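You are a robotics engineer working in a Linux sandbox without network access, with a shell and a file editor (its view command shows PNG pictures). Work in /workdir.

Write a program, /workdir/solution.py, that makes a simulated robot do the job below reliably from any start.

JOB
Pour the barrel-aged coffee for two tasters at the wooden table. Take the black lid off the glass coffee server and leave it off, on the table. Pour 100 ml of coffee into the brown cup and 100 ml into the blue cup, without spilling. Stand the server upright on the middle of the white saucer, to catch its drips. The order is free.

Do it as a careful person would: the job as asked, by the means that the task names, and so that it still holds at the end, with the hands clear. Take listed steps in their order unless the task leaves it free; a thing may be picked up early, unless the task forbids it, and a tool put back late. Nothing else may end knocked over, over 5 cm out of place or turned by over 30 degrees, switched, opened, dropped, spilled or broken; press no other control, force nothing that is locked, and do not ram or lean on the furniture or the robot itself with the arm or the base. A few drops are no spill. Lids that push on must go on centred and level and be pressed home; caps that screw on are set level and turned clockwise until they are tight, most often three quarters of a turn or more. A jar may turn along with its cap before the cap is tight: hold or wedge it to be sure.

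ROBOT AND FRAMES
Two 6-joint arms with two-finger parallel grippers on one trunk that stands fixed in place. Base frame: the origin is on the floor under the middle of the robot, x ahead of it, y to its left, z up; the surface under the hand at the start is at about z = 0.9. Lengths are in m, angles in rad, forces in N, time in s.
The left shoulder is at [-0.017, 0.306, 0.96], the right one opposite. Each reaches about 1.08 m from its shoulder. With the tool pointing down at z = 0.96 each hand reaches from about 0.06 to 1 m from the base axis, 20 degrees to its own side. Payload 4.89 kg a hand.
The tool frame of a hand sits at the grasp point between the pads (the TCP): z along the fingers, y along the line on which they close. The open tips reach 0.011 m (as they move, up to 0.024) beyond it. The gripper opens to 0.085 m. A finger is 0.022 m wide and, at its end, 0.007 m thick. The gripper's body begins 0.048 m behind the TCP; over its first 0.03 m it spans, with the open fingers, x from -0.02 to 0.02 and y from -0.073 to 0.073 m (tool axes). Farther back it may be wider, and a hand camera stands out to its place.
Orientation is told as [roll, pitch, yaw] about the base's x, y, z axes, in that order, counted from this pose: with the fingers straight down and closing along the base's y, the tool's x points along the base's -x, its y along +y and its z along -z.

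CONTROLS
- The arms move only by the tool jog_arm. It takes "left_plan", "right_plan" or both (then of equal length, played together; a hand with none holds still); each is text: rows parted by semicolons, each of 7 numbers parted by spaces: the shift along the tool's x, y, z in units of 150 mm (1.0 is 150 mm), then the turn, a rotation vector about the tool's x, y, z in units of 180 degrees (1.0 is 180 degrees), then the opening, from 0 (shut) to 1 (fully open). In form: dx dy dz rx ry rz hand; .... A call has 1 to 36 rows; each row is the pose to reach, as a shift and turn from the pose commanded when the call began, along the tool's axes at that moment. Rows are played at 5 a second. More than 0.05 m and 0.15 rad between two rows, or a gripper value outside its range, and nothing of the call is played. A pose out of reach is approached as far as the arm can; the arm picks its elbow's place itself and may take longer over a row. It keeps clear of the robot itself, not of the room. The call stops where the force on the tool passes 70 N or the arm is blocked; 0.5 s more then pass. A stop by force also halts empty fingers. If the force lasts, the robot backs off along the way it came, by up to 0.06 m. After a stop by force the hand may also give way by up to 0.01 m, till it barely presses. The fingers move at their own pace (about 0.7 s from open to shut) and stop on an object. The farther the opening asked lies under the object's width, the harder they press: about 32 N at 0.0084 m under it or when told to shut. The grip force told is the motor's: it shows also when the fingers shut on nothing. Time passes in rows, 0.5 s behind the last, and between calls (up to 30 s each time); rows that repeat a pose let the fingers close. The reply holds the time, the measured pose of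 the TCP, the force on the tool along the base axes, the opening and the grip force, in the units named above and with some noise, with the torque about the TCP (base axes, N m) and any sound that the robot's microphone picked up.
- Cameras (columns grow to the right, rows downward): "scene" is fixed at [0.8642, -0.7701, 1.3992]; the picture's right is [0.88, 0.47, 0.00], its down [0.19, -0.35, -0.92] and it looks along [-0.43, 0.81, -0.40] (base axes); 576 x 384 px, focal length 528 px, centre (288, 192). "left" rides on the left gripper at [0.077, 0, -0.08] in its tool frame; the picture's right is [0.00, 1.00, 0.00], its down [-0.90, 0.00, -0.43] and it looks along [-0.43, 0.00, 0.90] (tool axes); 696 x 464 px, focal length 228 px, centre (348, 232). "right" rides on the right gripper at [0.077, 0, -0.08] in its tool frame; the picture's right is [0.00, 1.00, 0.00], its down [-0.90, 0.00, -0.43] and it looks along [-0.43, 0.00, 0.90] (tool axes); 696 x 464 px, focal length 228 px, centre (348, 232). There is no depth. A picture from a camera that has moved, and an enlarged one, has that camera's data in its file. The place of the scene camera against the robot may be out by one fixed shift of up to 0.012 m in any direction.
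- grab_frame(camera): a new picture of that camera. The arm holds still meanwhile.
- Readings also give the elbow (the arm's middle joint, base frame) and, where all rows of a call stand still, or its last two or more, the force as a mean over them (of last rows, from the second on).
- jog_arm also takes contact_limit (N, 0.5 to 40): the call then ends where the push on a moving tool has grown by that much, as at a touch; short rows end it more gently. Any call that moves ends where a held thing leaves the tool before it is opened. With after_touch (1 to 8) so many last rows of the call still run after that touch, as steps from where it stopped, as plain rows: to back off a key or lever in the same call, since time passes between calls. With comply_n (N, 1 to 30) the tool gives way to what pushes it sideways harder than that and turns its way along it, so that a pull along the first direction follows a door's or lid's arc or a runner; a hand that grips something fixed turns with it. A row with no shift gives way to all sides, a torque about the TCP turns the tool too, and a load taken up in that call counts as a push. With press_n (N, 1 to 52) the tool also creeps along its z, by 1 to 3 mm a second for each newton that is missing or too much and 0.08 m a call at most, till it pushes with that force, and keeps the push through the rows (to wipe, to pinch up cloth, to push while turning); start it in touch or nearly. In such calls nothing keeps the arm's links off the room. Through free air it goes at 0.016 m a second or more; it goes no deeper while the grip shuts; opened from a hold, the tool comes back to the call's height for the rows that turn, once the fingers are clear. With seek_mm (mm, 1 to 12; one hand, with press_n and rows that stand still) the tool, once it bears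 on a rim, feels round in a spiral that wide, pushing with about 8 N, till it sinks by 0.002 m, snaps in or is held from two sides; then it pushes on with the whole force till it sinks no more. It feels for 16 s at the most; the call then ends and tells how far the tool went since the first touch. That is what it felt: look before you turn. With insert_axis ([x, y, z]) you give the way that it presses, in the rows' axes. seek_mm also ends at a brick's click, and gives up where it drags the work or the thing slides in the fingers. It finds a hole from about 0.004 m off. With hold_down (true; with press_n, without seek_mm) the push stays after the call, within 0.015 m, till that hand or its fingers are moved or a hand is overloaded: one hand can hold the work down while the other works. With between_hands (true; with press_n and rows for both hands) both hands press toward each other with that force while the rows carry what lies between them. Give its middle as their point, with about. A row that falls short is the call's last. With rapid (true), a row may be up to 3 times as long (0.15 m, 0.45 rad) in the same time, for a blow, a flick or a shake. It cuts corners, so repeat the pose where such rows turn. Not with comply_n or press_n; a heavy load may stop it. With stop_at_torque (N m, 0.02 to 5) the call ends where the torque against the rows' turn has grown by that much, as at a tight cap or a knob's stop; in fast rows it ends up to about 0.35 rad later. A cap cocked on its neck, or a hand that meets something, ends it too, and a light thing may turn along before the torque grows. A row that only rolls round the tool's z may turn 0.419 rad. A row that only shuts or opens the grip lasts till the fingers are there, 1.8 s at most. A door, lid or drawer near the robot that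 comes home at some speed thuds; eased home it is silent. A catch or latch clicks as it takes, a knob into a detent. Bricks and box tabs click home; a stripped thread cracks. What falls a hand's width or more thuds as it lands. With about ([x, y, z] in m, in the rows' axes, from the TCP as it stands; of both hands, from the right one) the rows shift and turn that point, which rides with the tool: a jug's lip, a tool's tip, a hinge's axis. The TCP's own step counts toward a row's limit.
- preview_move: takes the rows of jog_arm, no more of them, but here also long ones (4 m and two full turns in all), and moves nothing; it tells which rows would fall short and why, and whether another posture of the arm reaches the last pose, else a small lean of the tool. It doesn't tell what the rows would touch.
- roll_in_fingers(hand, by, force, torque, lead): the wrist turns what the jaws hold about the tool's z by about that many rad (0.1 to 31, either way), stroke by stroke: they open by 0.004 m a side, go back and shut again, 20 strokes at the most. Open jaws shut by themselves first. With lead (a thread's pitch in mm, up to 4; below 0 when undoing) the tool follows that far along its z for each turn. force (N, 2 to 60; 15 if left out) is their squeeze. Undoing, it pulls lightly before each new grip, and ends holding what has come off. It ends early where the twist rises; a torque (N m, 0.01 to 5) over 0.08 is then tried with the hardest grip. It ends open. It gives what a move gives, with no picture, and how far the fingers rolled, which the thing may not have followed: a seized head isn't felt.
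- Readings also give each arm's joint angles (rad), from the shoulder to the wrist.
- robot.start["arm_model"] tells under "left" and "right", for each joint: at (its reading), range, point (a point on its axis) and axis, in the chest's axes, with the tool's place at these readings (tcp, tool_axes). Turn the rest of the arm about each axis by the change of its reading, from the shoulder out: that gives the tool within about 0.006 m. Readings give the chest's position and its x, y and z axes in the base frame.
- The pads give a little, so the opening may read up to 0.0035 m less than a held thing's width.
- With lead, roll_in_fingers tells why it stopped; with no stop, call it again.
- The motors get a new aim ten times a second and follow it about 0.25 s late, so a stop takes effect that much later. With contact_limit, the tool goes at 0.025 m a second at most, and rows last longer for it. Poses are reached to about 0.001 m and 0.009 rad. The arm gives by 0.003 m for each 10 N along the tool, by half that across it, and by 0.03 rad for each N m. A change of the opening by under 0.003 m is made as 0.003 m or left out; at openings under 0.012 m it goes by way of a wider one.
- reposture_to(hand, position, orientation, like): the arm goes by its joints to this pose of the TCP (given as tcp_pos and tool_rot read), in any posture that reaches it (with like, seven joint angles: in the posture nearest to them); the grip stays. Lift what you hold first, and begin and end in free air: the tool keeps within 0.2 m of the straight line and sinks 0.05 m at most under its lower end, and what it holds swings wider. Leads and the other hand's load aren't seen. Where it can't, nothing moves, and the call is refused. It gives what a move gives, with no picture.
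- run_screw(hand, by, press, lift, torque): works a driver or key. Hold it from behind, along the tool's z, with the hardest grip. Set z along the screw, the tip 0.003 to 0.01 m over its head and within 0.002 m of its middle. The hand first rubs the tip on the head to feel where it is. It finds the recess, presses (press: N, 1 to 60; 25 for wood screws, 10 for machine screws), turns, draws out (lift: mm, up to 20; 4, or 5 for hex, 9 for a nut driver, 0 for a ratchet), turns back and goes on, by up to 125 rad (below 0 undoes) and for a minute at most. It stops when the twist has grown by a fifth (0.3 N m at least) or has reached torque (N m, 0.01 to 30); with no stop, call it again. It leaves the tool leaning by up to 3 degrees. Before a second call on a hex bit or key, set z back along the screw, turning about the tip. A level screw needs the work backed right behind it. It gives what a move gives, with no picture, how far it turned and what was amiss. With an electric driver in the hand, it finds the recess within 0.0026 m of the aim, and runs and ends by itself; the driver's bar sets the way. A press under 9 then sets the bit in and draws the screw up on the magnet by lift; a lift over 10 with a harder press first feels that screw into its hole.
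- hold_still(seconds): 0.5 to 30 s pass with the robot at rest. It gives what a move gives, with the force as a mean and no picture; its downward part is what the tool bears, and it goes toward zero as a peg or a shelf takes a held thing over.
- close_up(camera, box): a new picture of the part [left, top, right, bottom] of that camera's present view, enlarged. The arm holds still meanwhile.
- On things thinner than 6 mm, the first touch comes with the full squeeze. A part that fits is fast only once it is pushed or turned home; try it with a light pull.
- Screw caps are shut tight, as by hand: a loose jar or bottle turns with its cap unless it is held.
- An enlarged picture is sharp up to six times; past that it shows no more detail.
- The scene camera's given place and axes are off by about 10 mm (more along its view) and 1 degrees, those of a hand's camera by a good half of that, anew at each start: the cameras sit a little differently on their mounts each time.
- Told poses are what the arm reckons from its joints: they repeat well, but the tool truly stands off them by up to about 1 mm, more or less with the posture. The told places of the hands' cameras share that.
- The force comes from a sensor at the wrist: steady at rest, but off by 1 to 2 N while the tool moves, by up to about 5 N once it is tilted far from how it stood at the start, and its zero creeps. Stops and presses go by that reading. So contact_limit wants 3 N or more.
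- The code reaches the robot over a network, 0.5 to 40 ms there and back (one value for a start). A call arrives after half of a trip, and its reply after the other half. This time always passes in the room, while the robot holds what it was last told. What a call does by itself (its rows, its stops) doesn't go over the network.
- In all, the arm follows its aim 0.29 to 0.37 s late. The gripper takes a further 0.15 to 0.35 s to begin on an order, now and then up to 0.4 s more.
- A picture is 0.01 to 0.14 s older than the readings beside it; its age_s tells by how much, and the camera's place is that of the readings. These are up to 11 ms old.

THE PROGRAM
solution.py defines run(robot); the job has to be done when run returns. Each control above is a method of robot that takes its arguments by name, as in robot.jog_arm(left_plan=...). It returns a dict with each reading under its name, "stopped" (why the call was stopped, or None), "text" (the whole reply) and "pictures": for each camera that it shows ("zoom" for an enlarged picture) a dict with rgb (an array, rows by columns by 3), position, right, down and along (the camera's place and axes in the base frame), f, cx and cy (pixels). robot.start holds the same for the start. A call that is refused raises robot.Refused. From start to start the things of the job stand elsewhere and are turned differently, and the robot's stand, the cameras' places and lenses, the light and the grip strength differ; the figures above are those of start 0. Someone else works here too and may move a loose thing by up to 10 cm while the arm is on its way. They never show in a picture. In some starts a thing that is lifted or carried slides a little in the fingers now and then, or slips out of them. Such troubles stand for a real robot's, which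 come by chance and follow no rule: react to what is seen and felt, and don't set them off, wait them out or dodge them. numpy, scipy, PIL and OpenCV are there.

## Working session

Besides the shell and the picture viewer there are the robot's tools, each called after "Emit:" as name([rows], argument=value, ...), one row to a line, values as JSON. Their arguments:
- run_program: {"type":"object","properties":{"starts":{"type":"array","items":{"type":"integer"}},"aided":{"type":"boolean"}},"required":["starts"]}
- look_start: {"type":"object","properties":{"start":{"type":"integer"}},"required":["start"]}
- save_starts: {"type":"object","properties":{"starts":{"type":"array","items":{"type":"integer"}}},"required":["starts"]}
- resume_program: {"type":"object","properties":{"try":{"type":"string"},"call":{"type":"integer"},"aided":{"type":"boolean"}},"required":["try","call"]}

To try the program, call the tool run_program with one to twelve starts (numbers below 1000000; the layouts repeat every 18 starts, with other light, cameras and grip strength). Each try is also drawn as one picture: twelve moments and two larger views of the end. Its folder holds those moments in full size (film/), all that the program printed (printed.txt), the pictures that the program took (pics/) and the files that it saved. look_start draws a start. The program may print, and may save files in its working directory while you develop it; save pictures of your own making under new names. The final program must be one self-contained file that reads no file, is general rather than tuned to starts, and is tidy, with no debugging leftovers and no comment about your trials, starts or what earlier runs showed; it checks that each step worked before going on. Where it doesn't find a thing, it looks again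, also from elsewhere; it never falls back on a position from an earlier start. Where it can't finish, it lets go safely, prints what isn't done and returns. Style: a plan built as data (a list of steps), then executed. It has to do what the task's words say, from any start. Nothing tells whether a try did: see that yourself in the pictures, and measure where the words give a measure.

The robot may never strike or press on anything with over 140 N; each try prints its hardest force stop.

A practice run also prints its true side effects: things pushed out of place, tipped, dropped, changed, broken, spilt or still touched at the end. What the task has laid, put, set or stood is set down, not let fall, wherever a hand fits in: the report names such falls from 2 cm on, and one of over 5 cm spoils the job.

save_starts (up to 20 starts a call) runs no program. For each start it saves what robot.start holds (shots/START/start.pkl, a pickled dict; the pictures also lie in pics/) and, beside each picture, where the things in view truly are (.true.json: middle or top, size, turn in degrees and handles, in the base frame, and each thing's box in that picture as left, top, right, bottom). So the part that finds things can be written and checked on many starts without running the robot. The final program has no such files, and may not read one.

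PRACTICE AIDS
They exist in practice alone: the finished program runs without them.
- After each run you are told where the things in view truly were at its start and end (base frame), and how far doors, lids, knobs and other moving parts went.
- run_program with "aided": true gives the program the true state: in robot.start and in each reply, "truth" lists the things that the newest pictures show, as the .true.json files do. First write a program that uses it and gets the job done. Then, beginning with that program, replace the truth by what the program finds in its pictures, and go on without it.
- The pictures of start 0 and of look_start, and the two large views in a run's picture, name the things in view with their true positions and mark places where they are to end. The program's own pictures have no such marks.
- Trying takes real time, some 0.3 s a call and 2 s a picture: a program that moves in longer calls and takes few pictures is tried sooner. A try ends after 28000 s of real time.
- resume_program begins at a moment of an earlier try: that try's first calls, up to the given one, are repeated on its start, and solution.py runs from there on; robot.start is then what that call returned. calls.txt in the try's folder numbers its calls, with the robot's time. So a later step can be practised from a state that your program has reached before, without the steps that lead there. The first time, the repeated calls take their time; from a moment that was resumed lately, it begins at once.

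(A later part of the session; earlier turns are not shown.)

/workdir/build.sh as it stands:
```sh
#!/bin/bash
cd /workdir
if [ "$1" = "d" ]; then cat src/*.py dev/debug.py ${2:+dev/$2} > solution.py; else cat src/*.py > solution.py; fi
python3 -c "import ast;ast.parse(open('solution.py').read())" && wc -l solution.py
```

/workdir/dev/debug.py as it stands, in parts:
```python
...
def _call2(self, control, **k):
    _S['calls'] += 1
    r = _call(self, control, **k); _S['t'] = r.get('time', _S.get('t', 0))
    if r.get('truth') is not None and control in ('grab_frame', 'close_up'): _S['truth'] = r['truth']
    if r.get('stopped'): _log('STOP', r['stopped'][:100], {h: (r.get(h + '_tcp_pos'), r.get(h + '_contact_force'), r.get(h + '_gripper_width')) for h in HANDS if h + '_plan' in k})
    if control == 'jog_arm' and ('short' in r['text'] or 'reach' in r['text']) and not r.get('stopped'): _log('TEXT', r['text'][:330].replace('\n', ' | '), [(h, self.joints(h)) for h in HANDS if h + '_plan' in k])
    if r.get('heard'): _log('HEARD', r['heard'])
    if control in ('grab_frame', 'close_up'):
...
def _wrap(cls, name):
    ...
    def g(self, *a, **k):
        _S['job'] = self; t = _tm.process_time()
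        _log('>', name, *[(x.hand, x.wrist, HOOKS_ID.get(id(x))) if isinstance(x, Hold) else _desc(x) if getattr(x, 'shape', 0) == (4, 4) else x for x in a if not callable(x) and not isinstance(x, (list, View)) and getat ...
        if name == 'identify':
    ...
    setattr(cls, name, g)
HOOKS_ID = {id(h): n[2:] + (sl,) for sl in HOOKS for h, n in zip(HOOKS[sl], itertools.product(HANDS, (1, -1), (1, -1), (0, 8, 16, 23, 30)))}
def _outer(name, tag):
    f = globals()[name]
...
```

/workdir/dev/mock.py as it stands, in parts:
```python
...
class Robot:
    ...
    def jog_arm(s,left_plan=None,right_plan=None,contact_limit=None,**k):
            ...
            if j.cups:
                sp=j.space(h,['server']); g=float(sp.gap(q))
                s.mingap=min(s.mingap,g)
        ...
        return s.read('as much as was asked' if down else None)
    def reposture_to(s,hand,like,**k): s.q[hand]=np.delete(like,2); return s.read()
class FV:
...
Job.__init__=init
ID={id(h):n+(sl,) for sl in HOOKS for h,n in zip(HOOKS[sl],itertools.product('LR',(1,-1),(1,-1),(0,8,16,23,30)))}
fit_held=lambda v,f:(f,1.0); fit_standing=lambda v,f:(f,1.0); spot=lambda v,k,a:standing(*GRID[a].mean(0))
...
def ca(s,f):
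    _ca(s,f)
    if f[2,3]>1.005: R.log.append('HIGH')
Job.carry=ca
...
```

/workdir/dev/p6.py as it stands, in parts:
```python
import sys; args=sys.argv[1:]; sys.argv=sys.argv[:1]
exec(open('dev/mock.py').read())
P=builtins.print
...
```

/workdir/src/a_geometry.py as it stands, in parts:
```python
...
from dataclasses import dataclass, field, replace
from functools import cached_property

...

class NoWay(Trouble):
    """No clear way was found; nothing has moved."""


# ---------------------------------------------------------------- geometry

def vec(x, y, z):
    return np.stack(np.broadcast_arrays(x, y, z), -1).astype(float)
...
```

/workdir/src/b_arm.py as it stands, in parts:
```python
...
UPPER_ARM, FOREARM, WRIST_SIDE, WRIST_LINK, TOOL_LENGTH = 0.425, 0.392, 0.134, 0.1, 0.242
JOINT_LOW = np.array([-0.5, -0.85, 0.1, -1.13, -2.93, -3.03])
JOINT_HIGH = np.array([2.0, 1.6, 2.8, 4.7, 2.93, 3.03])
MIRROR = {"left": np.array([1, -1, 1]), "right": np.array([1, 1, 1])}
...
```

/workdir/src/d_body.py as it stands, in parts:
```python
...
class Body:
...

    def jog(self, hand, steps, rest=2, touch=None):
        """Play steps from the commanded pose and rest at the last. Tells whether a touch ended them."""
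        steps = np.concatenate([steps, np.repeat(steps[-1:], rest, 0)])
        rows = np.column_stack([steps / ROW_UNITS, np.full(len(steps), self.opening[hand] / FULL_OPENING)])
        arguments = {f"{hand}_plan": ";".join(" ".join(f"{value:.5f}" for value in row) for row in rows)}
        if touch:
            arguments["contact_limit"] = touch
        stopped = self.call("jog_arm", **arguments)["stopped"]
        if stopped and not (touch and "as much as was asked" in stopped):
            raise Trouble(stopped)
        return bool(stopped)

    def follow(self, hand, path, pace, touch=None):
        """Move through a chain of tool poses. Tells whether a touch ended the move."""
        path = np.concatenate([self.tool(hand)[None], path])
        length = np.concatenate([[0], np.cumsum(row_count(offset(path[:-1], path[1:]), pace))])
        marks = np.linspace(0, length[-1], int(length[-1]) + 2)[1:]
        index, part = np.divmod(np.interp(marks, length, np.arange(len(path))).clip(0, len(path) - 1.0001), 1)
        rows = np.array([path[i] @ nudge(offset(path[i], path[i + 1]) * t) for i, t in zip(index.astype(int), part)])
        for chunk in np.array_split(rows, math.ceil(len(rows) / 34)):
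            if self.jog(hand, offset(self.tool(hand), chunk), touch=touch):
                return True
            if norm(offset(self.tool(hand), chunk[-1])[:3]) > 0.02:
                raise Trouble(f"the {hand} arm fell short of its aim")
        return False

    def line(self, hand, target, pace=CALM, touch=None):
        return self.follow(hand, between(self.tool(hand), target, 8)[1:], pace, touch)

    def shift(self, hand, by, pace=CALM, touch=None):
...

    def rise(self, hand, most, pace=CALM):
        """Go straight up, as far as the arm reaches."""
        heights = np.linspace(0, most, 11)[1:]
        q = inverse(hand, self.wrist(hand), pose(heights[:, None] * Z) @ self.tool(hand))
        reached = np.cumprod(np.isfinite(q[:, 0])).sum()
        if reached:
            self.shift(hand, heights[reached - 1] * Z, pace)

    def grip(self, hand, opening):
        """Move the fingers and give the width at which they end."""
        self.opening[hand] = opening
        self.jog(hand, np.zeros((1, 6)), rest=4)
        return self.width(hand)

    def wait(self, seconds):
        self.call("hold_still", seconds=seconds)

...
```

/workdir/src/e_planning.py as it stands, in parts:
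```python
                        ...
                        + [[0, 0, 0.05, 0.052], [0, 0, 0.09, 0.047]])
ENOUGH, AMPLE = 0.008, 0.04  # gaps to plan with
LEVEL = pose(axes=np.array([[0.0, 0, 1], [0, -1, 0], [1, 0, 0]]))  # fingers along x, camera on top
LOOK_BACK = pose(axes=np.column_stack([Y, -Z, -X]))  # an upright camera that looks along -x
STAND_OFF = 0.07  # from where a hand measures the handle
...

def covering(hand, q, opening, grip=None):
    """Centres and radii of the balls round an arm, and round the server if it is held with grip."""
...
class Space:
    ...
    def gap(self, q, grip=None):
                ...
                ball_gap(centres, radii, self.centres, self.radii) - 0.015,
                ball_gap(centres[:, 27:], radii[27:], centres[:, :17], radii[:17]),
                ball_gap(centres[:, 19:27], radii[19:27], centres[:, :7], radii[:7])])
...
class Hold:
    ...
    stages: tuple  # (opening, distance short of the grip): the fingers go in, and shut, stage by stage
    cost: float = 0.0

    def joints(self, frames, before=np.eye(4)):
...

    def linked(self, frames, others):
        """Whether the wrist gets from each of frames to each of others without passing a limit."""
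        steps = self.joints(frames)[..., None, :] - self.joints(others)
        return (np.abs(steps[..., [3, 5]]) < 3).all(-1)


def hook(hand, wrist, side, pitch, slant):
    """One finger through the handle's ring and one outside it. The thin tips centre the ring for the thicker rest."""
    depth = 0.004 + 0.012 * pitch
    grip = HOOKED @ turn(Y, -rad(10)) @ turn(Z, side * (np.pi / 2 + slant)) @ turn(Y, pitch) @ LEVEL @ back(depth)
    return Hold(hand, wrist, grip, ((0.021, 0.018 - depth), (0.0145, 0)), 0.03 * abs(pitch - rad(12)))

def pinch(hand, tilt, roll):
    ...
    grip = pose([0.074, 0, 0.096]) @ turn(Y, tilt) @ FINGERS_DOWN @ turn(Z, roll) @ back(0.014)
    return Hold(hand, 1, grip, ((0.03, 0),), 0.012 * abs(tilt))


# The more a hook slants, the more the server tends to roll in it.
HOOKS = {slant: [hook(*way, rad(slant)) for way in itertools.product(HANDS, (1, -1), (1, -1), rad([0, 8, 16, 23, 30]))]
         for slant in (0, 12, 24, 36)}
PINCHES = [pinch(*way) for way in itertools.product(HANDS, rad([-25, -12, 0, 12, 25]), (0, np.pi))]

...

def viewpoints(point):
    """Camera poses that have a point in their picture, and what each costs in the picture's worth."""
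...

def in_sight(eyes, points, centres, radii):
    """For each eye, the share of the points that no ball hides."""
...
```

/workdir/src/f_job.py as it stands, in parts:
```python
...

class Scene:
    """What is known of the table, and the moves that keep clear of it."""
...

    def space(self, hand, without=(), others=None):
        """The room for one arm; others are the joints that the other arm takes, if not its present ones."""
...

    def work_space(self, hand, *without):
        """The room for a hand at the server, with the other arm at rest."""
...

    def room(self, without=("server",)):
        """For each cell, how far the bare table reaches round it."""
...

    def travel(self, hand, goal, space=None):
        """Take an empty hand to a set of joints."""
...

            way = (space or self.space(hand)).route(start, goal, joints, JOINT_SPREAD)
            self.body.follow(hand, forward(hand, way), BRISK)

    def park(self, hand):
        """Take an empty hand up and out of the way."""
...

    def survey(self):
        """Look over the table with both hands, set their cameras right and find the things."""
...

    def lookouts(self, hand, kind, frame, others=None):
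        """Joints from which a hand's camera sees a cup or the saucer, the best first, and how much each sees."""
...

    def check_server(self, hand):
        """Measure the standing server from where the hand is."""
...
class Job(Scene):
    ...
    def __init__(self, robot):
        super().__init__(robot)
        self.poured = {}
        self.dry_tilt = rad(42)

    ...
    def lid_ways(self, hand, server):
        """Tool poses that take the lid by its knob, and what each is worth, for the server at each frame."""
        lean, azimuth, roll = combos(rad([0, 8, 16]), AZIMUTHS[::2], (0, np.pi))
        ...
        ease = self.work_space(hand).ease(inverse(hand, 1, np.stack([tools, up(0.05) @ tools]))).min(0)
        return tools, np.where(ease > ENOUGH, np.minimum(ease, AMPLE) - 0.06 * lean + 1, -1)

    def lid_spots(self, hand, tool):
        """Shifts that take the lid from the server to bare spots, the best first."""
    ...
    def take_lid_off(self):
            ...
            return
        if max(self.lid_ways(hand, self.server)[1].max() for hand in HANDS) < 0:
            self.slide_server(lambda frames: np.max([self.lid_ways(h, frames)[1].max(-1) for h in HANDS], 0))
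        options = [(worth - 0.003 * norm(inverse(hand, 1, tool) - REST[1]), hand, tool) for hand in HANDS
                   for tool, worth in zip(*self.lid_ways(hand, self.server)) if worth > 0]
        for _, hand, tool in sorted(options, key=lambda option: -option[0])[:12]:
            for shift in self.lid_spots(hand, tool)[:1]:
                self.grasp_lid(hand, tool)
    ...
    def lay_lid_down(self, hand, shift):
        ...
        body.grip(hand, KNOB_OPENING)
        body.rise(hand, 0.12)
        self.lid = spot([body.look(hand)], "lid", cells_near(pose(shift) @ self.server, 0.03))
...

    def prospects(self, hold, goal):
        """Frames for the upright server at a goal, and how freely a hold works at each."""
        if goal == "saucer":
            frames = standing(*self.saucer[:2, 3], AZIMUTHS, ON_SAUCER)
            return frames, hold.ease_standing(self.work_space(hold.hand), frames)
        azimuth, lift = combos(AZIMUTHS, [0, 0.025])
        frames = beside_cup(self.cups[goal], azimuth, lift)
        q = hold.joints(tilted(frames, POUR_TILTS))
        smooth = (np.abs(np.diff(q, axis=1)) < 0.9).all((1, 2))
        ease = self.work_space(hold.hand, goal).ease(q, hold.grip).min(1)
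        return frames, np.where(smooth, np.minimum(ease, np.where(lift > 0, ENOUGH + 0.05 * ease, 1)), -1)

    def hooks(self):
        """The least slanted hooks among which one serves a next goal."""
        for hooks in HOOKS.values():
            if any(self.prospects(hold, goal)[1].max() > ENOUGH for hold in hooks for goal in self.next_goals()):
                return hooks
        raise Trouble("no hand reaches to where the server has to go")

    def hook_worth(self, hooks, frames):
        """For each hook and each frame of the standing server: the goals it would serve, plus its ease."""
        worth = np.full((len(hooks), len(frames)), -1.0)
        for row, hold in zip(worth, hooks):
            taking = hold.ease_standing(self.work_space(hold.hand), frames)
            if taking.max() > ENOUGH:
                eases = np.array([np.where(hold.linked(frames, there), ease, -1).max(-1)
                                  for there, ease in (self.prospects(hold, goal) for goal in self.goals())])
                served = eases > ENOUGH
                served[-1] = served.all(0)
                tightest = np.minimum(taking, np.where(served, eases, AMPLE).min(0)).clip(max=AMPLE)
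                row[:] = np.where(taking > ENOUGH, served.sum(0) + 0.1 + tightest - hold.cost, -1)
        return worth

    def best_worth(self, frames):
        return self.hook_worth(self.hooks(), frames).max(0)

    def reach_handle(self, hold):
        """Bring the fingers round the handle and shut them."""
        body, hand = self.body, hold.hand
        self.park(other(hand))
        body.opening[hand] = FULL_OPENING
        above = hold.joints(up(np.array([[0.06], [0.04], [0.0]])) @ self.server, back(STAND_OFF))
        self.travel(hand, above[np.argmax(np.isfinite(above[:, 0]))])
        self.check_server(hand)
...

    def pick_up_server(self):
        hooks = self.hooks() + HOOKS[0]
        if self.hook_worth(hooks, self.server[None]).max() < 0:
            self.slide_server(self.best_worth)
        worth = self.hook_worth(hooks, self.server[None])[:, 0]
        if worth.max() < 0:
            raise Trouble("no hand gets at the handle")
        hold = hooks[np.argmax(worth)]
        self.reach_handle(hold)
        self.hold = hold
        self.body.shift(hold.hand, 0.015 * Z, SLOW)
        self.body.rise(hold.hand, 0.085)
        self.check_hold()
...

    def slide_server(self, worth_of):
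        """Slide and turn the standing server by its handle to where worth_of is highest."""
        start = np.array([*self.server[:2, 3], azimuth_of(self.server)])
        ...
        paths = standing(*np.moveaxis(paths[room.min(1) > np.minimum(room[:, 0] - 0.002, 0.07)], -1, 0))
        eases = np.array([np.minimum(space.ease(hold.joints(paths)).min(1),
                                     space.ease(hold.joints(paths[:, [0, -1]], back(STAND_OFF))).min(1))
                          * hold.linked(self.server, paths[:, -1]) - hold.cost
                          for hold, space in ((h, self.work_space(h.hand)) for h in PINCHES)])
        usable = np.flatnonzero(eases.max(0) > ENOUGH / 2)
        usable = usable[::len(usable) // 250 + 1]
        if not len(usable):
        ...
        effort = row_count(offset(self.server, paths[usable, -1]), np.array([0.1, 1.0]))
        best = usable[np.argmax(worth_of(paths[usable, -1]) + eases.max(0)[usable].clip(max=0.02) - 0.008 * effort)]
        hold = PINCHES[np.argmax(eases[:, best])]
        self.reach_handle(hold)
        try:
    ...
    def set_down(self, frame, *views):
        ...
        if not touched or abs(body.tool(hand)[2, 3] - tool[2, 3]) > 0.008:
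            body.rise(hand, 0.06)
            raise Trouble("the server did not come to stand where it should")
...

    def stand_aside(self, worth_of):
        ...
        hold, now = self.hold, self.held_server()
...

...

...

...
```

View /workdir/dev/o.png

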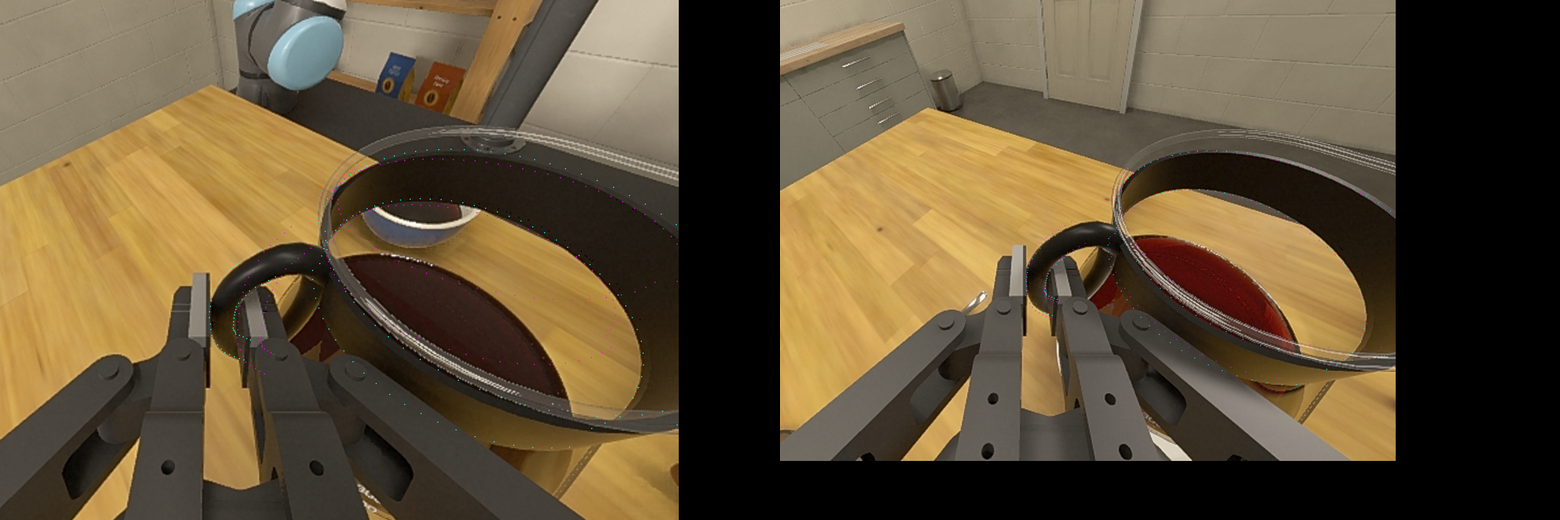

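```bash
cd /workdir && cp -r src /tmp/src_v2 && python3 - <<'EOF'
exec(open('dev/ed.py').read())
sub('src/a_geometry.py','from functools import cached_property','from functools import cached_property, lru_cache',
'''class NoWay(Trouble):
    """No clear way was found; nothing has moved."""
''','''class NoWay(Trouble):
    """No clear way was found; the arm is in free air."""


class Bump(Trouble):
    """An arm has run into something."""
''')
sub('src/b_arm.py','-1.13, -2.93, -3.03','-1.13, -2.5, -3.03','4.7, 2.93, 3.03','4.7, 2.5, 3.03')
cut('src/d_body.py','    def jog(','    def line(','''    def jog(self, hand, steps, rest=2, touch=None):
        """Play steps from the commanded pose and rest at the last. Tells whether a touch ended them."""
        rows = np.column_stack([steps / ROW_UNITS, np.full(len(steps), self.opening[hand] / FULL_OPENING)])
        rows = [" ".join(f"{value:.5f}" for value in row) for row in rows]
        arguments = {f"{hand}_plan": ";".join(rows + rows[-1:] * rest)}
        if steps.any() and "fall short" in self.call("preview_move", **arguments)["text"]:
            raise NoWay(f"the {hand} arm would fall short")
        if touch:
            arguments["contact_limit"] = touch
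        stopped = self.call("jog_arm", **arguments)["stopped"]
        if not stopped or touch and "as much as was asked" in stopped:
            return bool(stopped)
        raise Trouble(stopped) if "left the tool" in stopped else Bump(stopped)

    def follow(self, hand, path, pace, touch=None):
        """Move through a chain of tool poses. Tells whether a touch ended the move."""
        path = np.concatenate([self.tool(hand)[None], path])
        length = np.concatenate([[0], np.cumsum(row_count(offset(path[:-1], path[1:]), pace))])
        marks = np.linspace(0, length[-1], int(length[-1]) + 2)[1:]
        index, part = np.divmod(np.interp(marks, length, np.arange(len(path))).clip(0, len(path) - 1.0001), 1)
        rows = np.array([path[i] @ nudge(offset(path[i], path[i + 1]) * t) for i, t in zip(index.astype(int), part)])
        for chunk in np.array_split(rows, math.ceil(len(rows) / min(34, int(3 / pace[1])))):
            if self.jog(hand, offset(self.tool(hand), chunk), touch=touch):
                return True
            if norm(offset(self.tool(hand), chunk[-1])[:3]) > 0.02:
                raise Bump(f"the {hand} arm fell short of its aim")
        return False

''')
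cut('src/d_body.py','    def rise(','    def grip(','')
sub('src/e_planning.py','''ENOUGH, AMPLE = 0.008, 0.04  # gaps to plan with
''','''ENOUGH, AMPLE = 0.008, 0.04  # gaps to plan with
REGRIP = 0.4  # Choices are weighed by risks; this is the risk of standing the server aside for a new grip.
''',
'''def covering(''','''def tightness(ease):
    """The risk of working with so little room."""
    return np.where(ease > 0.003, 8 * np.maximum(AMPLE - ease, 0) + 150 * np.maximum(ENOUGH - ease, 0), np.inf)


def covering(''',
"ball_gap(centres[:, 27:], radii[27:], centres[:, :17], radii[:17]),","ball_gap(centres[:, 27:], radii[27:], centres[:, :17], radii[:17]) - 0.008,",
"    cost: float = 0.0\n","    risk: float\n",
"""    return Hold(hand, wrist, grip, ((0.021, 0.018 - depth), (0.0145, 0)), 0.03 * abs(pitch - rad(12)))""",
"""    risk = np.interp(pitch, rad([0, 8, 16, 23, 30]), [0.03, 0, 0.02, 0.15, 0.6]) + 5 * slant ** 2
    return Hold(hand, wrist, grip, ((0.021, 0.018 - depth), (0.0145, 0)), risk)""",
"0.012 * abs(tilt))","0.1 * abs(tilt))",
'''# The more a hook slants, the more the server tends to roll in it.
HOOKS = {slant: [hook(*way, rad(slant)) for way in itertools.product(HANDS, (1, -1), (1, -1), rad([0, 8, 16, 23, 30]))]
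         for slant in (0, 12, 24, 36)}
''','''# A steep hook does not go deep into the ring, and in a slanted one the server tends to roll.
HOOKS = sorted(itertools.starmap(hook, itertools.product(HANDS, (1, -1), (1, -1), rad([0, 8, 16, 23, 30]),
                                                         rad([0, 12, 24]))), key=lambda hold: hold.risk)
''')
cut('src/e_planning.py','def viewpoints(','def in_sight','''@lru_cache(16)
def viewpoints(hand, *point):
    """Joints at which a hand's camera has a point in its picture, shuffled; the camera's places; their costs."""
    grid = combos(rad(np.arange(0, 360, 20)), rad([36, 47, 58, 69]), [0.25, 0.33, 0.43, 0.55],
                  rad([0, 90, 180, 270]), np.arange(4), (1, -1))
    azimuth, elevation, distance, roll, aim, wrist = grid
    aside, down = rad([[0, 32, -32, 0], [0, 10, 10, 28]])[:, aim]
    cameras = (pose(point) @ turn(Z, azimuth) @ turn(Y, -elevation) @ pose(distance[:, None] * X)
               @ LOOK_BACK @ turn(Z, roll) @ turn(X, -down) @ turn(Y, aside))
    q = inverse(hand, wrist, cameras @ np.linalg.inv(CAMERA_MOUNT))
    cost = 0.06 * distance + 0.03 * np.abs(elevation - rad(50)) + 0.005 * (aim > 0)
    chosen = np.random.default_rng(0).permutation(np.flatnonzero(joint_room(q) > 0.25))
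    return q[chosen], cameras[chosen, :3, 3], cost[chosen]


''')
f='src/f_job.py'
cut(f,'    def space(','    def work_space','''    def space(self, hand):
        """The room for one arm, with the other where it is."""
        holds = self.hold is not None and self.hold.hand != hand
        balls = covering(other(hand), self.body.joints(other(hand)), self.body.width(other(hand)),
                         self.hold.grip if holds else None)
        return Space(hand, self.posts(), *balls, self.body.opening[hand])

''')
sub(f,'''    def room(self''','''    def watch_space(self, hold, frames):
        """The room for the free hand while a hold takes the server through frames."""
        q = hold.joints(frames)
        centres, radii = covering(hold.hand, q[np.isfinite(q[:, 0])], 0.03, hold.grip)
        return Space(other(hold.hand), self.posts(("server",)), centres.reshape(-1, 3),
                     np.tile(radii, len(centres)), FULL_OPENING)

    def room(self''')
cut(f,'    def park(','    def survey','''    def rise(self, hand, most, pace=CALM):
        """Go straight up, as far as the way is clear."""
        tools = up(np.linspace(0, most, 11)[:, None]) @ self.body.tool(hand)
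        gaps = self.space(hand).gap(inverse(hand, self.body.wrist(hand), tools))
        clear = np.cumprod(gaps[1:] > np.clip(gaps[0] - 0.003, -0.1, ENOUGH)).sum()
        if clear:
            self.body.line(hand, tools[clear], pace)

    def park(self, hand):
        """Take an empty hand up and out of the way."""
        height = self.body.tool(hand)[2, 3]
        if height < TABLE_Z + 0.2:
            self.rise(hand, TABLE_Z + 0.25 - height, BRISK)
        self.travel(hand, REST[self.body.wrist(hand)])

''')
cut(f,'    def lookouts(','    def check_server','''    def lookouts(self, space, kind, frame, count=None):
        """Joints from which a hand's camera sees a cup or the saucer, the best first, and how much each sees."""
        radius, height = RIMS[kind]
        q, eyes, cost = (a[:count] for a in viewpoints(space.hand, *(frame[:3, 3] + height * Z)))
        gap = space.gap(q)
        q, eyes, cost, gap = (a[gap > 0.025] for a in (q, eyes, cost, gap))
        tall = [(x, y, z, r) for x, y, r, top in space.posts[2:] for z in np.arange(TABLE_Z + 0.07, top, 0.04)]
        balls = np.vstack([np.column_stack([space.centres, space.radii]), *tall])
        rim = frame[:3, 3] + height * Z + (radius - 0.005) * heading(AZIMUTHS[::3])
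        sight = in_sight(eyes, rim, balls[:, :3], balls[:, 3])
        for eye in self.poor_eyes:
            sight[norm(eyes - eye) < 0.13] *= 0.6
        merit = np.minimum(gap, 0.05) + 0.1 * sight - cost - 0.002 * norm(q - self.body.joints(space.hand))
        return q[np.argsort(-merit)], sight[np.argsort(-merit)]

    def watch(self, space, kind, frame):
        """Take an empty hand to where its camera sees a thing, and look."""
        self.body.opening[space.hand] = FULL_OPENING
        for q in self.lookouts(space, kind, frame)[0][:40:8]:
            try:
                self.travel(space.hand, q)
            except NoWay:
                continue
            return self.body.look(space.hand)
        raise Trouble(f"the {space.hand} hand finds no place to look from")

    def find_again(self, space, kind, frame, allowed=True):
        """Look at a thing, if need be from several sides. Gives its frame and the last view."""
        views = []
        for _ in range(3):
            views.append(self.watch(space, kind, frame))
            found, share = fit_outline(views[-1:], kind, frame)
            if share < 0.45:
                found = spot(views, kind, cells_near(frame, 0.16) & allowed)
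            if found is not None:
                return found, views[-1]
            self.poor_eyes.append(views[-1].eye)
        raise Trouble(f"the {kind} is not to be seen")

''')
sub(f,'def travel(self, hand, goal, space=None):','def travel(self, hand, goal):','(space or self.space(hand))','self.space(hand)',
'"""Tool poses that take the lid by its knob, and what each is worth, for the server at each frame."""','"""Tool poses that take the lid by its knob, and their risks, for the server at each frame."""',
'np.where(ease > ENOUGH, np.minimum(ease, AMPLE) - 0.06 * lean + 1, -1)','tightness(ease) + 0.5 * lean',
'''        if max(self.lid_ways(hand, self.server)[1].max() for hand in HANDS) < 0:
            self.slide_server(lambda frames: np.max([self.lid_ways(h, frames)[1].max(-1) for h in HANDS], 0))
        options = [(worth - 0.003 * norm(inverse(hand, 1, tool) - REST[1]), hand, tool) for hand in HANDS
                   for tool, worth in zip(*self.lid_ways(hand, self.server)) if worth > 0]
        for _, hand, tool in sorted(options, key=lambda option: -option[0])[:12]:
''','''        if self.lid_risk(self.server) > 1:
            self.slide_server(self.lid_risk)
        options = [(risk + 0.025 * norm(inverse(hand, 1, tool) - REST[1]), hand, tool) for hand in HANDS
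                   for tool, risk in zip(*self.lid_ways(hand, self.server)) if np.isfinite(risk)]
        for _, hand, tool in sorted(options, key=lambda option: option[0])[:12]:
''','''    def lid_spots(''','''    def lid_risk(self, frames):
        return np.min([self.lid_ways(hand, frames)[1].min(-1) for hand in HANDS], 0)

    def lid_spots(''','body.rise(hand, 0.12)','self.rise(hand, 0.12)','body.rise(hand, 0.06)','self.rise(hand, 0.06)')
cut(f,'    def prospects(','    def reach_handle','''    def prospects(self, hold, goal):
        """The frames for the upright server at a goal that suit a hold best, and the risk at each."""
        if goal == "saucer":
            frames = standing(*self.saucer[:2, 3], AZIMUTHS, ON_SAUCER)
            return frames, hold.risk + tightness(hold.ease_standing(self.work_space(hold.hand), frames))
        azimuth, lift = combos(AZIMUTHS, [0, 0.025, 0.045])
        frames = beside_cup(self.cups[goal], azimuth, lift)
        q = hold.joints(tilted(frames, POUR_TILTS))
        q[~(np.abs(np.diff(q, axis=1)) < 0.9).all((1, 2))] = np.nan
        risks = hold.risk + tightness(self.work_space(hold.hand, goal).ease(q, hold.grip).min(1)) + 250 * lift ** 2
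        best = [i for i in np.argsort(risks)[:8] if np.isfinite(risks[i])]
        for i in best:
            space = self.watch_space(hold, tilted(frames[i], rad([0, 70])))
            risks[i] += 2 * max(0.8 - self.lookouts(space, "cup", self.cups[goal], 150)[1].max(initial=0), 0)
        return frames[best], risks[best]

    def weigh_hooks(self):
        """Note for each goal the prospects of the hooks that are worth a thought, and the least risk among them."""
        for goal in self.goals():
            self.outlook[goal], self.least_risk[goal] = {}, np.inf
            for index, hold in enumerate(HOOKS):
                if hold.risk < self.least_risk[goal] + REGRIP:
                    _, risks = self.outlook[goal][index] = self.prospects(hold, goal)
                    self.least_risk[goal] = risks.min(initial=self.least_risk[goal])
            if np.isinf(self.least_risk[goal]):
                raise Trouble("no hand reaches to where the server has to go")

    def regrets(self, frames):
        """For each hook and each frame of the standing server: the risk that it adds to the rest of the job."""
        regrets = np.full((len(HOOKS), len(frames)), np.inf)
        for index in set().union(*(self.outlook[goal] for goal in self.next_goals())):
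            hold, extra = HOOKS[index], np.full((len(self.goals()), len(frames)), REGRIP)
            for row, goal in zip(extra, self.goals()):
                if index in self.outlook[goal]:
                    there, risks = self.outlook[goal][index]
                    risks = np.where(hold.linked(frames, there), risks - self.least_risk[goal], REGRIP)
                    row[:] = risks.min(-1, initial=REGRIP)
            extra[-1, extra.max(0) >= REGRIP] = REGRIP
            only_moves_it = np.where(extra.min(0) < REGRIP, 0, hold.risk if hold.risk < REGRIP else np.inf)
            taking = tightness(hold.ease_standing(self.work_space(hold.hand), frames))
            regrets[index] = taking + extra.sum(0) + only_moves_it
        return regrets

    def least_regret(self, frames):
        return self.regrets(frames).min(0)

''')
cut(f,'    def pick_up_server(','        self.reach_handle(hold)','''    def pick_up_server(self):
        if np.isinf(self.least_regret(self.server[None])):
            self.slide_server(self.least_regret)
        regrets = self.regrets(self.server[None])[:, 0]
        if np.isinf(regrets.min()):
            raise Trouble("no hand gets at the handle")
        hold = HOOKS[np.argmin(regrets)]
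''')
sub(f,'self.body.rise(hold.hand, 0.085)','self.rise(hold.hand, 0.085)',
'''def slide_server(self, worth_of):
        """Slide and turn the standing server by its handle to where worth_of is highest."""''','''def slide_server(self, risk_at):
        """Slide and turn the standing server by its handle to where risk_at is least."""''',
'''        eases = np.array([np.minimum(space.ease(hold.joints(paths)).min(1),
                                     space.ease(hold.joints(paths[:, [0, -1]], back(STAND_OFF))).min(1))
                          * hold.linked(self.server, paths[:, -1]) - hold.cost
                          for hold, space in ((h, self.work_space(h.hand)) for h in PINCHES)])
        usable = np.flatnonzero(eases.max(0) > ENOUGH / 2)
''','''        risks = []
        for hold in PINCHES:
            q = np.concatenate([hold.joints(paths), hold.joints(paths[:, [0, -1]], back(STAND_OFF))], 1)
            ease = self.work_space(hold.hand).ease(q).min(1) * hold.linked(self.server, paths[:, -1])
            risks.append(hold.risk + tightness(ease))
        usable = np.flatnonzero(np.isfinite(risks).any(0))
''','''        best = usable[np.argmax(worth_of(paths[usable, -1]) + eases.max(0)[usable].clip(max=0.02) - 0.008 * effort)]
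        hold = PINCHES[np.argmax(eases[:, best])]
''','''        best = usable[np.argmin(risk_at(paths[usable, -1]).clip(max=9) + np.min(risks, 0)[usable] + 0.06 * effort)]
        hold = PINCHES[np.argmin(risks, 0)[best]]
''','''def stand_aside(self, worth_of):
        """Stand the held server on the bare spot where worth_of is highest."""''','''def stand_aside(self, risk_at):
        """Stand the held server on the bare spot where risk_at is least."""''',
'np.argsort(0.03 * apart(frames, now) - worth_of(frames))[:6]','np.argsort(0.25 * apart(frames, now) + risk_at(frames).clip(max=9))[:6]',
'np.array([[0.06], [0.04], [0.0]])','np.array([[0.1], [0.06], [0.03], [0.0]])',
'self.travel(hand, above[np.argmax(np.isfinite(above[:, 0]))])','self.travel(hand, above[np.argmax(self.space(hand).ease(above).clip(max=0.02))])',
"        self.poured = {}\n","        self.poured, self.outlook, self.least_risk = {}, {}, {}\n")
cut(f,'    def busy_joints(','    # ------------------------------------------------------------ pouring','''    def stations(self, tolerance):
        """Next goals and frames that the present hold serves at no more than the least risk plus tolerance."""
        hold, now, options = self.hold, self.held_server(), []
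        for goal in self.next_goals():
            frames, risks = self.prospects(hold, goal)
            risks = np.where(hold.linked(now, frames), risks - self.least_risk[goal], np.inf)
            ways = norm(hold.joints(frames) - self.body.joints(hold.hand))
            options += [(risks[i] + 0.03 * ways[i], goal, frames[i]) for i in np.flatnonzero(risks < tolerance)]
        return [option[1:] for option in sorted(options, key=lambda option: option[0])]

    def bring_server(self):
        """Carry the server over a next goal, with a new grip if that is better. Gives the goal and the frame."""
        self.weigh_hooks()
        for tolerance in REGRIP + np.array([0.15, 0.5, 2]):
            if self.hold is None:
                self.pick_up_server()
            for goal, frame in self.stations(tolerance)[:6]:
                try:
                    self.carry(self.hovering(frame) if goal == "saucer" else frame)
                except NoWay:
                    continue
                return goal, frame
            self.stand_aside(self.least_regret)
        raise Trouble("no grip brings the server to where it has to go")

''')
sub(f,'''        cup, view = self.find_again(other(hand), "cup", planned, self.busy_joints(index, frame),
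                                    ~cells_near(self.cups[1 - index], 0.06))
''','''        space = self.watch_space(self.hold, tilted(frame, POUR_TILTS[::2]))
        cup, view = self.find_again(space, "cup", planned, ~cells_near(self.cups[1 - index], 0.06))
''','''        self.saucer, view = self.find_again(other(hand), "saucer", planned, self.busy_joints("saucer", frame))
''','''        drawn_back = frame @ self.hold.grip @ back(STAND_OFF) @ np.linalg.inv(self.hold.grip)
        space = self.watch_space(self.hold, np.array([self.hovering(frame), frame, drawn_back]))
        self.saucer, view = self.find_again(space, "saucer", planned)
''','''            body.follow(hand, tools(0, tilt), CALM * 0.7)
''','''            body.follow(hand, tools(0, tilt), CALM * 0.7)
            volume = measure()
''')
sub('dev/mock.py',"ID={id(h):n+(sl,) for sl in HOOKS for h,n in zip(HOOKS[sl],itertools.product('LR',(1,-1),(1,-1),(0,8,16,23,30)))}",
"""def hid(h):
    z=h.grip[:3,2]; g=np.linalg.inv(HOOKED@turn(Y,-rad(10)))@h.grip; z=g[:3,2]
    return '%s%+d/%+d/p%.0f/s%.0f'%(h.hand[0].upper(),h.wrist,np.sign(z[1]),abs(np.degrees(np.arcsin(z[2]))),abs(np.degrees(np.arctan(z[0]/z[1]))))
ID={id(h):hid(h) for h in HOOKS}""",
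"    def reposture_to","    def preview_move(s,**k): return {'text':'every row is in reach','stopped':None}\n    def reposture_to",
"if f[2,3]>1.005: R.log.append('HIGH')","if f[2,3]>1.005: R.log.append('HIGH%.0f'%(f[2,3]*1000-991))",
"sp=j.space(h,['server']); g=float(sp.gap(q))","sp=replace(j.space(h),posts=j.posts(['server'])); g=float(sp.gap(q))\n                if g<0.002 and T[2,3]>0.97: s.log.append('near%.0f'%(g*200)*1)")
cut('dev/debug.py',"HOOKS_ID = ","def _outer",'''def _hid(h):
    z = (np.linalg.inv(HOOKED @ turn(Y, -rad(10))) @ h.grip)[:3, 2]
    return '%+d/p%.0f/s%.0f' % (np.sign(z[1]), abs(np.degrees(np.arcsin(z[2]))), abs(np.degrees(np.arctan(z[0] / z[1]))))
HOOKS_ID = {id(h): _hid(h) for h in HOOKS}
''')
sub('dev/debug.py',"    _S['calls'] += 1\n","    _S['calls'] += 1\n    if control == 'preview_move':\n        r = _call(self, control, **k)\n        if 'short' in r['text']: _log('PREVIEW', r['text'][:200], [(h, self.joints(h)) for h in HANDS if h + '_plan' in k])\n        return r\n","isinstance(x, (list, View))","isinstance(x, (list, View, Space))")
EOF
cat > src/g_plan.py <<'EOF'
# ---------------------------------------------------------------- the plan

PLAN = [
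    ("find the server, the cups and the saucer", Job.regroup),
    ("take the lid off and lay it on the table", Job.take_lid_off),
    ("pour 100 ml into one cup", Job.pour),
    ("pour 100 ml into the other cup", Job.pour),
    ("stand the server on the middle of the saucer", Job.stand_on_saucer),
    ("take the hands clear", Job.clear_hands),
]
TRIES, BUMPS = 5, 2


def attempt(job, name, step):
    """Do a step, after trouble again from a fresh look. Tells whether it has worked."""
    for count in range(TRIES):
        try:
            if count and step is not Job.regroup:
                job.regroup()
            step(job)
            return True
        except Trouble as trouble:
            print(f"Could not {name}: {trouble}.")
            job.bumps += isinstance(trouble, Bump)
            if job.bumps >= BUMPS:
                break
    return False


def run(robot):
    job = Job(robot)
    for number, (name, step) in enumerate(PLAN):
        if not attempt(job, name, step):
            if step is not Job.clear_hands:
                attempt(job, "let go safely", Job.clear_hands)
            print("Not done: " + "; ".join(name for name, _ in PLAN[number:]) + ".")
            return
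    print("Done.")
EOF
sed -i 's/        self.dry_tilt = rad(42)/        self.dry_tilt, self.bumps = rad(42), 0/' src/f_job.py
export OMP_NUM_THREADS=1 OPENBLAS_NUM_THREADS=1; (python3 dev/mock.py 0 1 2 3 4 5 6 7 8 > /tmp/m1 2>&1 & python3 dev/mock.py 9 10 11 12 13 14 15 16 17 > /tmp/m2 2>&1; wait); cut -c1-330 /tmp/m1 /tmp/m2
```

```text
0 25s calls 98 rows 1128 gap -18 L-1/-1/p16/s0 c1.0 99 ml. R-1/-1/p16/s0 c1.0 99 ml. s0.7 Done.
1 22s calls 76 rows 982 gap -18 L+1/+1/p23/s0 c1.0 99 ml. c1.0 99 ml. s0.7 Done.
2 29s calls 96 rows 1087 gap -18 R+1/-1/p16/s0 c1.0 99 ml. c1.0 99 ml. L-1/+1/p16/s0 s0.6 Done.
3 26s calls 96 rows 1149 gap -18 R+1/+1/p23/s0 c0.9 99 ml. R-1/-1/p16/s0 c0.9 99 ml. s0.5 Done.
4 25s calls 72 rows 924 gap -19 R-1/+1/p16/s0 c1.0 99 ml. c1.0 99 ml. s0.6 Done.
5 26s calls 76 rows 960 gap -18 L-1/+1/p8/s0 c1.0 99 ml. c1.0 99 ml. s0.5 Done.
6 28s calls 97 rows 1153 gap -18 R+1/+1/p16/s0 c0.8 99 ml. c1.0 99 ml. R-1/-1/p16/s0 s0.6 Done.
7 14s calls 96 rows 1129 gap -18 L-1/-1/p16/s0 c1.0 99 ml. R+1/+1/p16/s12 c1.0 99 ml. s0.8 Done.
8 28s calls 76 rows 923 gap -18 R-1/+1/p16/s0 c1.0 99 ml. c1.0 99 ml. s0.5 Done.
9 98s calls 50 rows 596 gap -18 R+1/+1/p8/s0 c1.0 99 ml. Could not pour 100 ml into the other cup: there is no spot to stand the server on. Could not let go safely: there is no spot to stand the server on. Not done: pour 100 ml into the other cup; stand the server on the middle of the saucer; take the hands clear.
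10 26s calls 71 rows 879 gap -18 R+1/-1/p16/s0 c1.0 99 ml. HIGH25 c1.0 99 ml. s0.7 Done.
11 49s calls 106 rows 1118 gap -16 pinch left R-1/+1/p16/s0 R+1/+1/p16/s24 HIGH25 c1.0 99 ml. L+1/-1/p8/s0 Could not pour 100 ml into the other cup: there is no spot to stand the server on. Could not let go safely: there is no spot to stand the server on. Not done: pour 100 ml into the other cup; stand the server on the middle o
12 21s calls 75 rows 923 gap -18 R-1/+1/p16/s0 c1.0 99 ml. c1.0 99 ml. s0.6 Done.
13 33s calls 122 rows 1396 gap -18 L+1/-1/p23/s0 c0.8 99 ml. R-1/+1/p16/s0 c1.0 99 ml. L+1/+1/p30/s12 s0.7 Done.
14 16s calls 94 rows 1098 gap -17 L+1/+1/p23/s0 HIGH25 c1.0 99 ml. HIGH25 c0.8 99 ml. R+1/-1/p16/s0 s0.5 Done.
15 22s calls 75 rows 930 gap -18 L-1/+1/p16/s0 c1.0 99 ml. c1.0 99 ml. s0.6 Done.
16 22s calls 73 rows 901 gap -18 R-1/-1/p8/s0 c1.0 99 ml. c1.0 99 ml. s0.6 Done.
17 22s calls 101 rows 1196 gap -18 R+1/+1/p23/s0 c1.0 99 ml. R-1/+1/p8/s0 c1.0 99 ml. s0.5 Done.
```

```bash
cd /workdir && cat > dev/p7.py <<'EOF'
import sys; args=sys.argv[1:]; sys.argv=sys.argv[:1]
exec(open('dev/mock.py').read())
P=builtins.print
_sa=Job.stand_aside
def sa(s,f):
    hold,now=s.hold,s.held_server(); fr=s.stands(0.085); e=hold.ease_standing(s.work_space(hold.hand),fr)
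    P('aside',R.log,'now',now[:3,3],np.degrees(azimuth_of(now)),s.body.joints(hold.hand),'gap',s.space(hold.hand).gap(s.body.joints(hold.hand),hold.grip),len(fr),(e>0.015).sum(),((e>0.015)&hold.linked(now,fr)).sum(),s.least_risk)
    try: _sa(s,f)
    except Trouble: raise SystemExit
Job.stand_aside=sa
_ca2=Job.carry
def ca2(s,f):
    try: _ca2(s,f)
    except NoWay as e: q=s.hold.joints(f); P('  noway',e,f[:3,3],np.degrees(azimuth_of(f)).round(),q,s.space(s.hold.hand).gap(q,s.hold.grip)); raise
Job.carry=ca2
i=int(args[0]); R=Robot(i); R.log=[]; R.l=L[i]; R.left=300; R.vol={}
run(R); P(R.log)
EOF
export OMP_NUM_THREADS=1 OPENBLAS_NUM_THREADS=1; (python3 dev/p7.py 9 > /tmp/m1 2>&1 & python3 dev/p7.py 11 > /tmp/m2 2>&1; wait); cut -c1-400 /tmp/m1 /tmp/m2
```

```text
  noway no clear way for the server [0.64 0.14 0.99] -10.0 [0.27 0.85 1.35 3.47 0.49 2.7 ] 0.030000000000000155
  noway no clear way for the server [0.64 0.13 1.02] -20.0 [0.27 0.74 1.5  3.58 0.66 2.78] 0.05499999999999984
  noway no clear way for the server [0.64 0.14 1.02] -10.0 [0.27 0.82 1.34 3.43 0.49 2.7 ] 0.05499999999999984
aside ['R+1/+1/p8/s0', 'c1.0', '99 ml.'] now [0.35 0.   0.99] 49.999508815139045 [0.33 0.5  1.41 0.61 0.53 0.06] gap 0.02999975070598961 4428 0 0 {0: np.float64(0.12350257738806605), 1: np.float64(0.12350257738806694), 'saucer': np.float64(0.028443468610199734)}
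aside ['pinch left', 'R-1/+1/p16/s0'] now [0.86 0.15 1.  ] -59.99984521112571 [ 0.38  1.05  0.34 -0.46 -1.48 -0.21] gap 0.08299743412758592 3564 212 212 {0: np.float64(0.4346468085170958), 1: np.float64(1.2418051549973699), 'saucer': np.float64(0.028443468610198846)}
aside ['pinch left', 'R-1/+1/p16/s0', 'R+1/+1/p16/s24', 'HIGH25', 'c1.0', '99 ml.'] now [ 1.06 -0.28  1.02] -80.0002474974258 [-0.24  1.05  0.72  2.87  0.85  2.65] gap 0.03206236641811411 3564 295 228 {0: np.float64(0.4346468085170958), 1: np.float64(1.2418051549973699), 'saucer': np.float64(0.028443468610198846)}
  noway no clear way for the server [1.04 0.02 0.99] 70.0 [0.15 1.26 0.53 3.22 1.4  2.94] 0.029999999999999933
  noway no clear way for the server [1.04 0.02 1.02] 70.0 [0.15 1.23 0.52 3.18 1.4  2.94] 0.041396575806188086
aside ['pinch left', 'R-1/+1/p16/s0', 'R+1/+1/p16/s24', 'HIGH25', 'c1.0', '99 ml.', 'L+1/-1/p8/s0'] now [0.58 0.03 1.  ] -39.99921865260811 [0.15 0.93 0.64 0.28 0.54 0.06] gap 0.08293449641271833 3564 0 0 {0: np.float64(0.4346468085170958), 1: np.float64(1.2418051549973699), 'saucer': np.float64(0.028443468610198846)}
```

```bash
cd /workdir && python3 - <<'EOF'
exec(open('dev/ed.py').read())
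sub('src/f_job.py','''        frames = frames[(hold.ease_standing(self.work_space(hold.hand), frames) > 0.015) & hold.linked(now, frames)]
        frames = frames[::len(frames) // 250 + 1]
        for frame in frames[np.argsort(0.25 * apart(frames, now) + risk_at(frames).clip(max=9))[:6]]:
''','''        risks = tightness(hold.ease_standing(self.work_space(hold.hand), frames) * hold.linked(now, frames))
        usable = some(np.isfinite(risks))
        risks = risks[usable] + risk_at(frames[usable]).clip(max=9) + 0.25 * apart(frames[usable], now)
        for frame in frames[usable[np.argsort(risks)[:10]]]:
''','''        usable = np.flatnonzero(np.isfinite(risks).any(0))
        usable = usable[::len(usable) // 250 + 1]
''','''        usable = some(np.isfinite(risks).any(0))
''','''class Scene:''','''def some(mask):
    """Indices of up to 400 of the true entries."""
    return np.random.default_rng(0).permutation(np.flatnonzero(mask))[:400]


class Scene:''')
EOF
export OMP_NUM_THREADS=1 OPENBLAS_NUM_THREADS=1; (python3 dev/p7.py 9 > /tmp/m1 2>&1 & python3 dev/p7.py 11 > /tmp/m2 2>&1; wait); cut -c1-300 /tmp/m1 /tmp/m2 | grep -v '^aside'; ./build.sh d
```

```text
  noway no clear way for the server [0.64 0.14 0.99] -10.0 [0.27 0.85 1.35 3.47 0.49 2.7 ] 0.030000000000000155
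  noway no clear way for the server [0.64 0.13 1.02] -20.0 [0.27 0.74 1.5  3.58 0.66 2.78] 0.05499999999999984
  noway no clear way for the server [0.64 0.14 1.02] -10.0 [0.27 0.82 1.34 3.43 0.49 2.7 ] 0.05499999999999984
['R+1/+1/p8/s0', 'c1.0', '99 ml.', 'R-1/-1/p16/s0', 'c1.0', '99 ml.', 's0.6', 'Done.']
  noway no clear way for the server [1.04 0.02 0.99] 70.0 [0.15 1.26 0.53 3.22 1.4  2.94] 0.029999999999999933
  noway no clear way for the server [1.04 0.02 1.02] 70.0 [0.15 1.23 0.52 3.18 1.4  2.94] 0.041396575806188086
  noway no clear way for the server [1.04 0.02 0.99] 70.0 [0.15 1.26 0.53 3.22 1.4  2.94] 0.029999999999999933
  noway no clear way for the server [1.04 0.02 1.02] 70.0 [0.15 1.23 0.52 3.18 1.4  2.94] 0.04139657580618788
  noway no clear way for the server [1.04 0.02 0.99] 70.0 [0.15 1.26 0.53 3.22 1.4  2.94] 0.030000000000000155
  noway no clear way for the server [1.04 0.02 1.02] 70.0 [0.15 1.23 0.52 3.18 1.4  2.94] 0.041396575806188086
  noway no clear way for the server [1.04 0.02 0.99] 70.0 [0.15 1.26 0.53 3.22 1.4  2.94] 0.030000000000000155
  noway no clear way for the server [1.04 0.02 1.02] 70.0 [0.15 1.23 0.52 3.18 1.4  2.94] 0.041396575806188086
  noway no clear way for the server [1.04 0.02 0.99] 70.0 [0.15 1.26 0.53 3.22 1.4  2.94] 0.029999999999999933
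  noway no clear way for the server [1.04 0.02 1.02] 70.0 [0.15 1.23 0.52 3.18 1.4  2.94] 0.041396575806188086
  noway no clear way for the server [1.04 0.02 0.99] 70.0 [0.15 1.26 0.53 3.22 1.4  2.94] 0.030000000000000155
  noway no clear way for the server [1.04 0.02 1.02] 70.0 [0.15 1.23 0.52 3.18 1.4  2.94] 0.04139657580618788
  noway no clear way for the server [1.04 0.02 0.99] 70.0 [0.15 1.26 0.53 3.22 1.4  2.94] 0.030000000000000155
  noway no clear way for the server [1.04 0.02 1.02] 70.0 [0.15 1.23 0.52 3.18 1.4  2.94] 0.041396575806188086
  noway no clear way for the server [1.04 0.02 0.99] 70.0 [0.15 1.26 0.53 3.22 1.4  2.94] 0.030000000000000155
  noway no clear way for the server [1.04 0.02 1.02] 70.0 [0.15 1.23 0.52 3.18 1.4  2.94] 0.041396575806188086
  noway no clear way for the server [1.04 0.02 0.99] 70.0 [0.15 1.26 0.53 3.22 1.4  2.94] 0.030000000000000377
  noway no clear way for the server [1.04 0.02 1.02] 70.0 [0.15 1.23 0.52 3.18 1.4  2.94] 0.041396575806188086
  noway no clear way for the server [1.04 0.02 0.99] 70.0 [0.15 1.26 0.53 3.22 1.4  2.94] 0.030000000000000155
  noway no clear way for the server [1.04 0.02 1.02] 70.0 [0.15 1.23 0.52 3.18 1.4  2.94] 0.041396575806188295
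  noway no clear way for the server [1.04 0.02 0.99] 70.0 [0.15 1.26 0.53 3.22 1.4  2.94] 0.029999999999999933
  noway no clear way for the server [1.04 0.02 1.02] 70.0 [0.15 1.23 0.52 3.18 1.4  2.94] 0.041396575806188086
  noway no clear way for the server [1.04 0.02 0.99] 70.0 [0.15 1.26 0.53 3.22 1.4  2.94] 0.029999999999999933
  noway no clear way for the server [1.04 0.02 1.02] 70.0 [0.15 1.23 0.52 3.18 1.4  2.94] 0.041396575806188086
  noway no clear way for the server [1.04 0.02 0.99] 70.0 [0.15 1.26 0.53 3.22 1.4  2.94] 0.029999999999999933
  noway no clear way for the server [1.04 0.02 1.02] 70.0 [0.15 1.23 0.52 3.18 1.4  2.94] 0.041396575806188086
  noway no clear way for the server [1.04 0.02 0.99] 70.0 [0.15 1.26 0.53 3.22 1.4  2.94] 0.030000000000000155
  noway no clear way for the server [1.04 0.02 1.02] 70.0 [0.15 1.23 0.52 3.18 1.4  2.94] 0.041396575806188086
['pinch left', 'R+1/+1/p16/s24', 'HIGH25', 'c1.0', '99 ml.', 'L+1/-1/p8/s0', 'L+1/-1/p8/s0', 'Could not pour 100 ml into the other cup: no grip brings the server to where it has to go.', 'L+1/-1/p8/s0', 'L+1/-1/p8/s0', 'L+1/-1/p8/s0', 'Could not pour 100 ml into the other cup: no grip brings the ser
1552 solution.py
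```

```bash
cd /workdir && python3 - <<'EOF'
exec(open('dev/ed.py').read())
cut('src/e_planning.py','    def linked(','def hook(','''    def linked(self, frames, others):
        """Whether the wrist gets from each of frames to each of others without a limit or its singular posture."""
        here, there = self.joints(frames)[..., None, :], self.joints(others)
        same_side = np.sin(here @ [0, 1, 1, -1, 0, 0]) * np.sin(there @ [0, 1, 1, -1, 0, 0]) > 0
        return (np.abs(here - there)[..., [3, 5]] < 3).all(-1) & (same_side | (self.grip[2, 2] < -0.3))


''')
sub('src/f_job.py','regrets[index] = taking + extra.sum(0) + only_moves_it','regrets[index] = taking + extra.sum(0) + only_moves_it + REGRIP * self.tried_hooks.count(index)',
'''        hold = HOOKS[np.argmin(regrets)]
''','''        self.tried_hooks.append(np.argmin(regrets))
        hold = HOOKS[np.argmin(regrets)]
''','''                return goal, frame
            self.stand_aside''','''                self.tried_hooks = []
                return goal, frame
            self.stand_aside''',
"        self.poured, self.outlook, self.least_risk = {}, {}, {}\n","        self.poured, self.outlook, self.least_risk, self.tried_hooks = {}, {}, {}, []\n")
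EOF
export OMP_NUM_THREADS=1 OPENBLAS_NUM_THREADS=1; (python3 dev/mock.py 0 1 2 3 4 5 6 7 8 > /tmp/m1 2>&1 & python3 dev/mock.py 9 10 11 12 13 14 15 16 17 > /tmp/m2 2>&1; wait); cut -c1-330 /tmp/m1 /tmp/m2 | sed 's/ 99 ml.//g; s/calls.*gap -[0-9]*//';./build.sh d
```

```text
Still running in the background as job /tmp/bash_jobs.1000/6313f7bcba76 (pid 4501).
```

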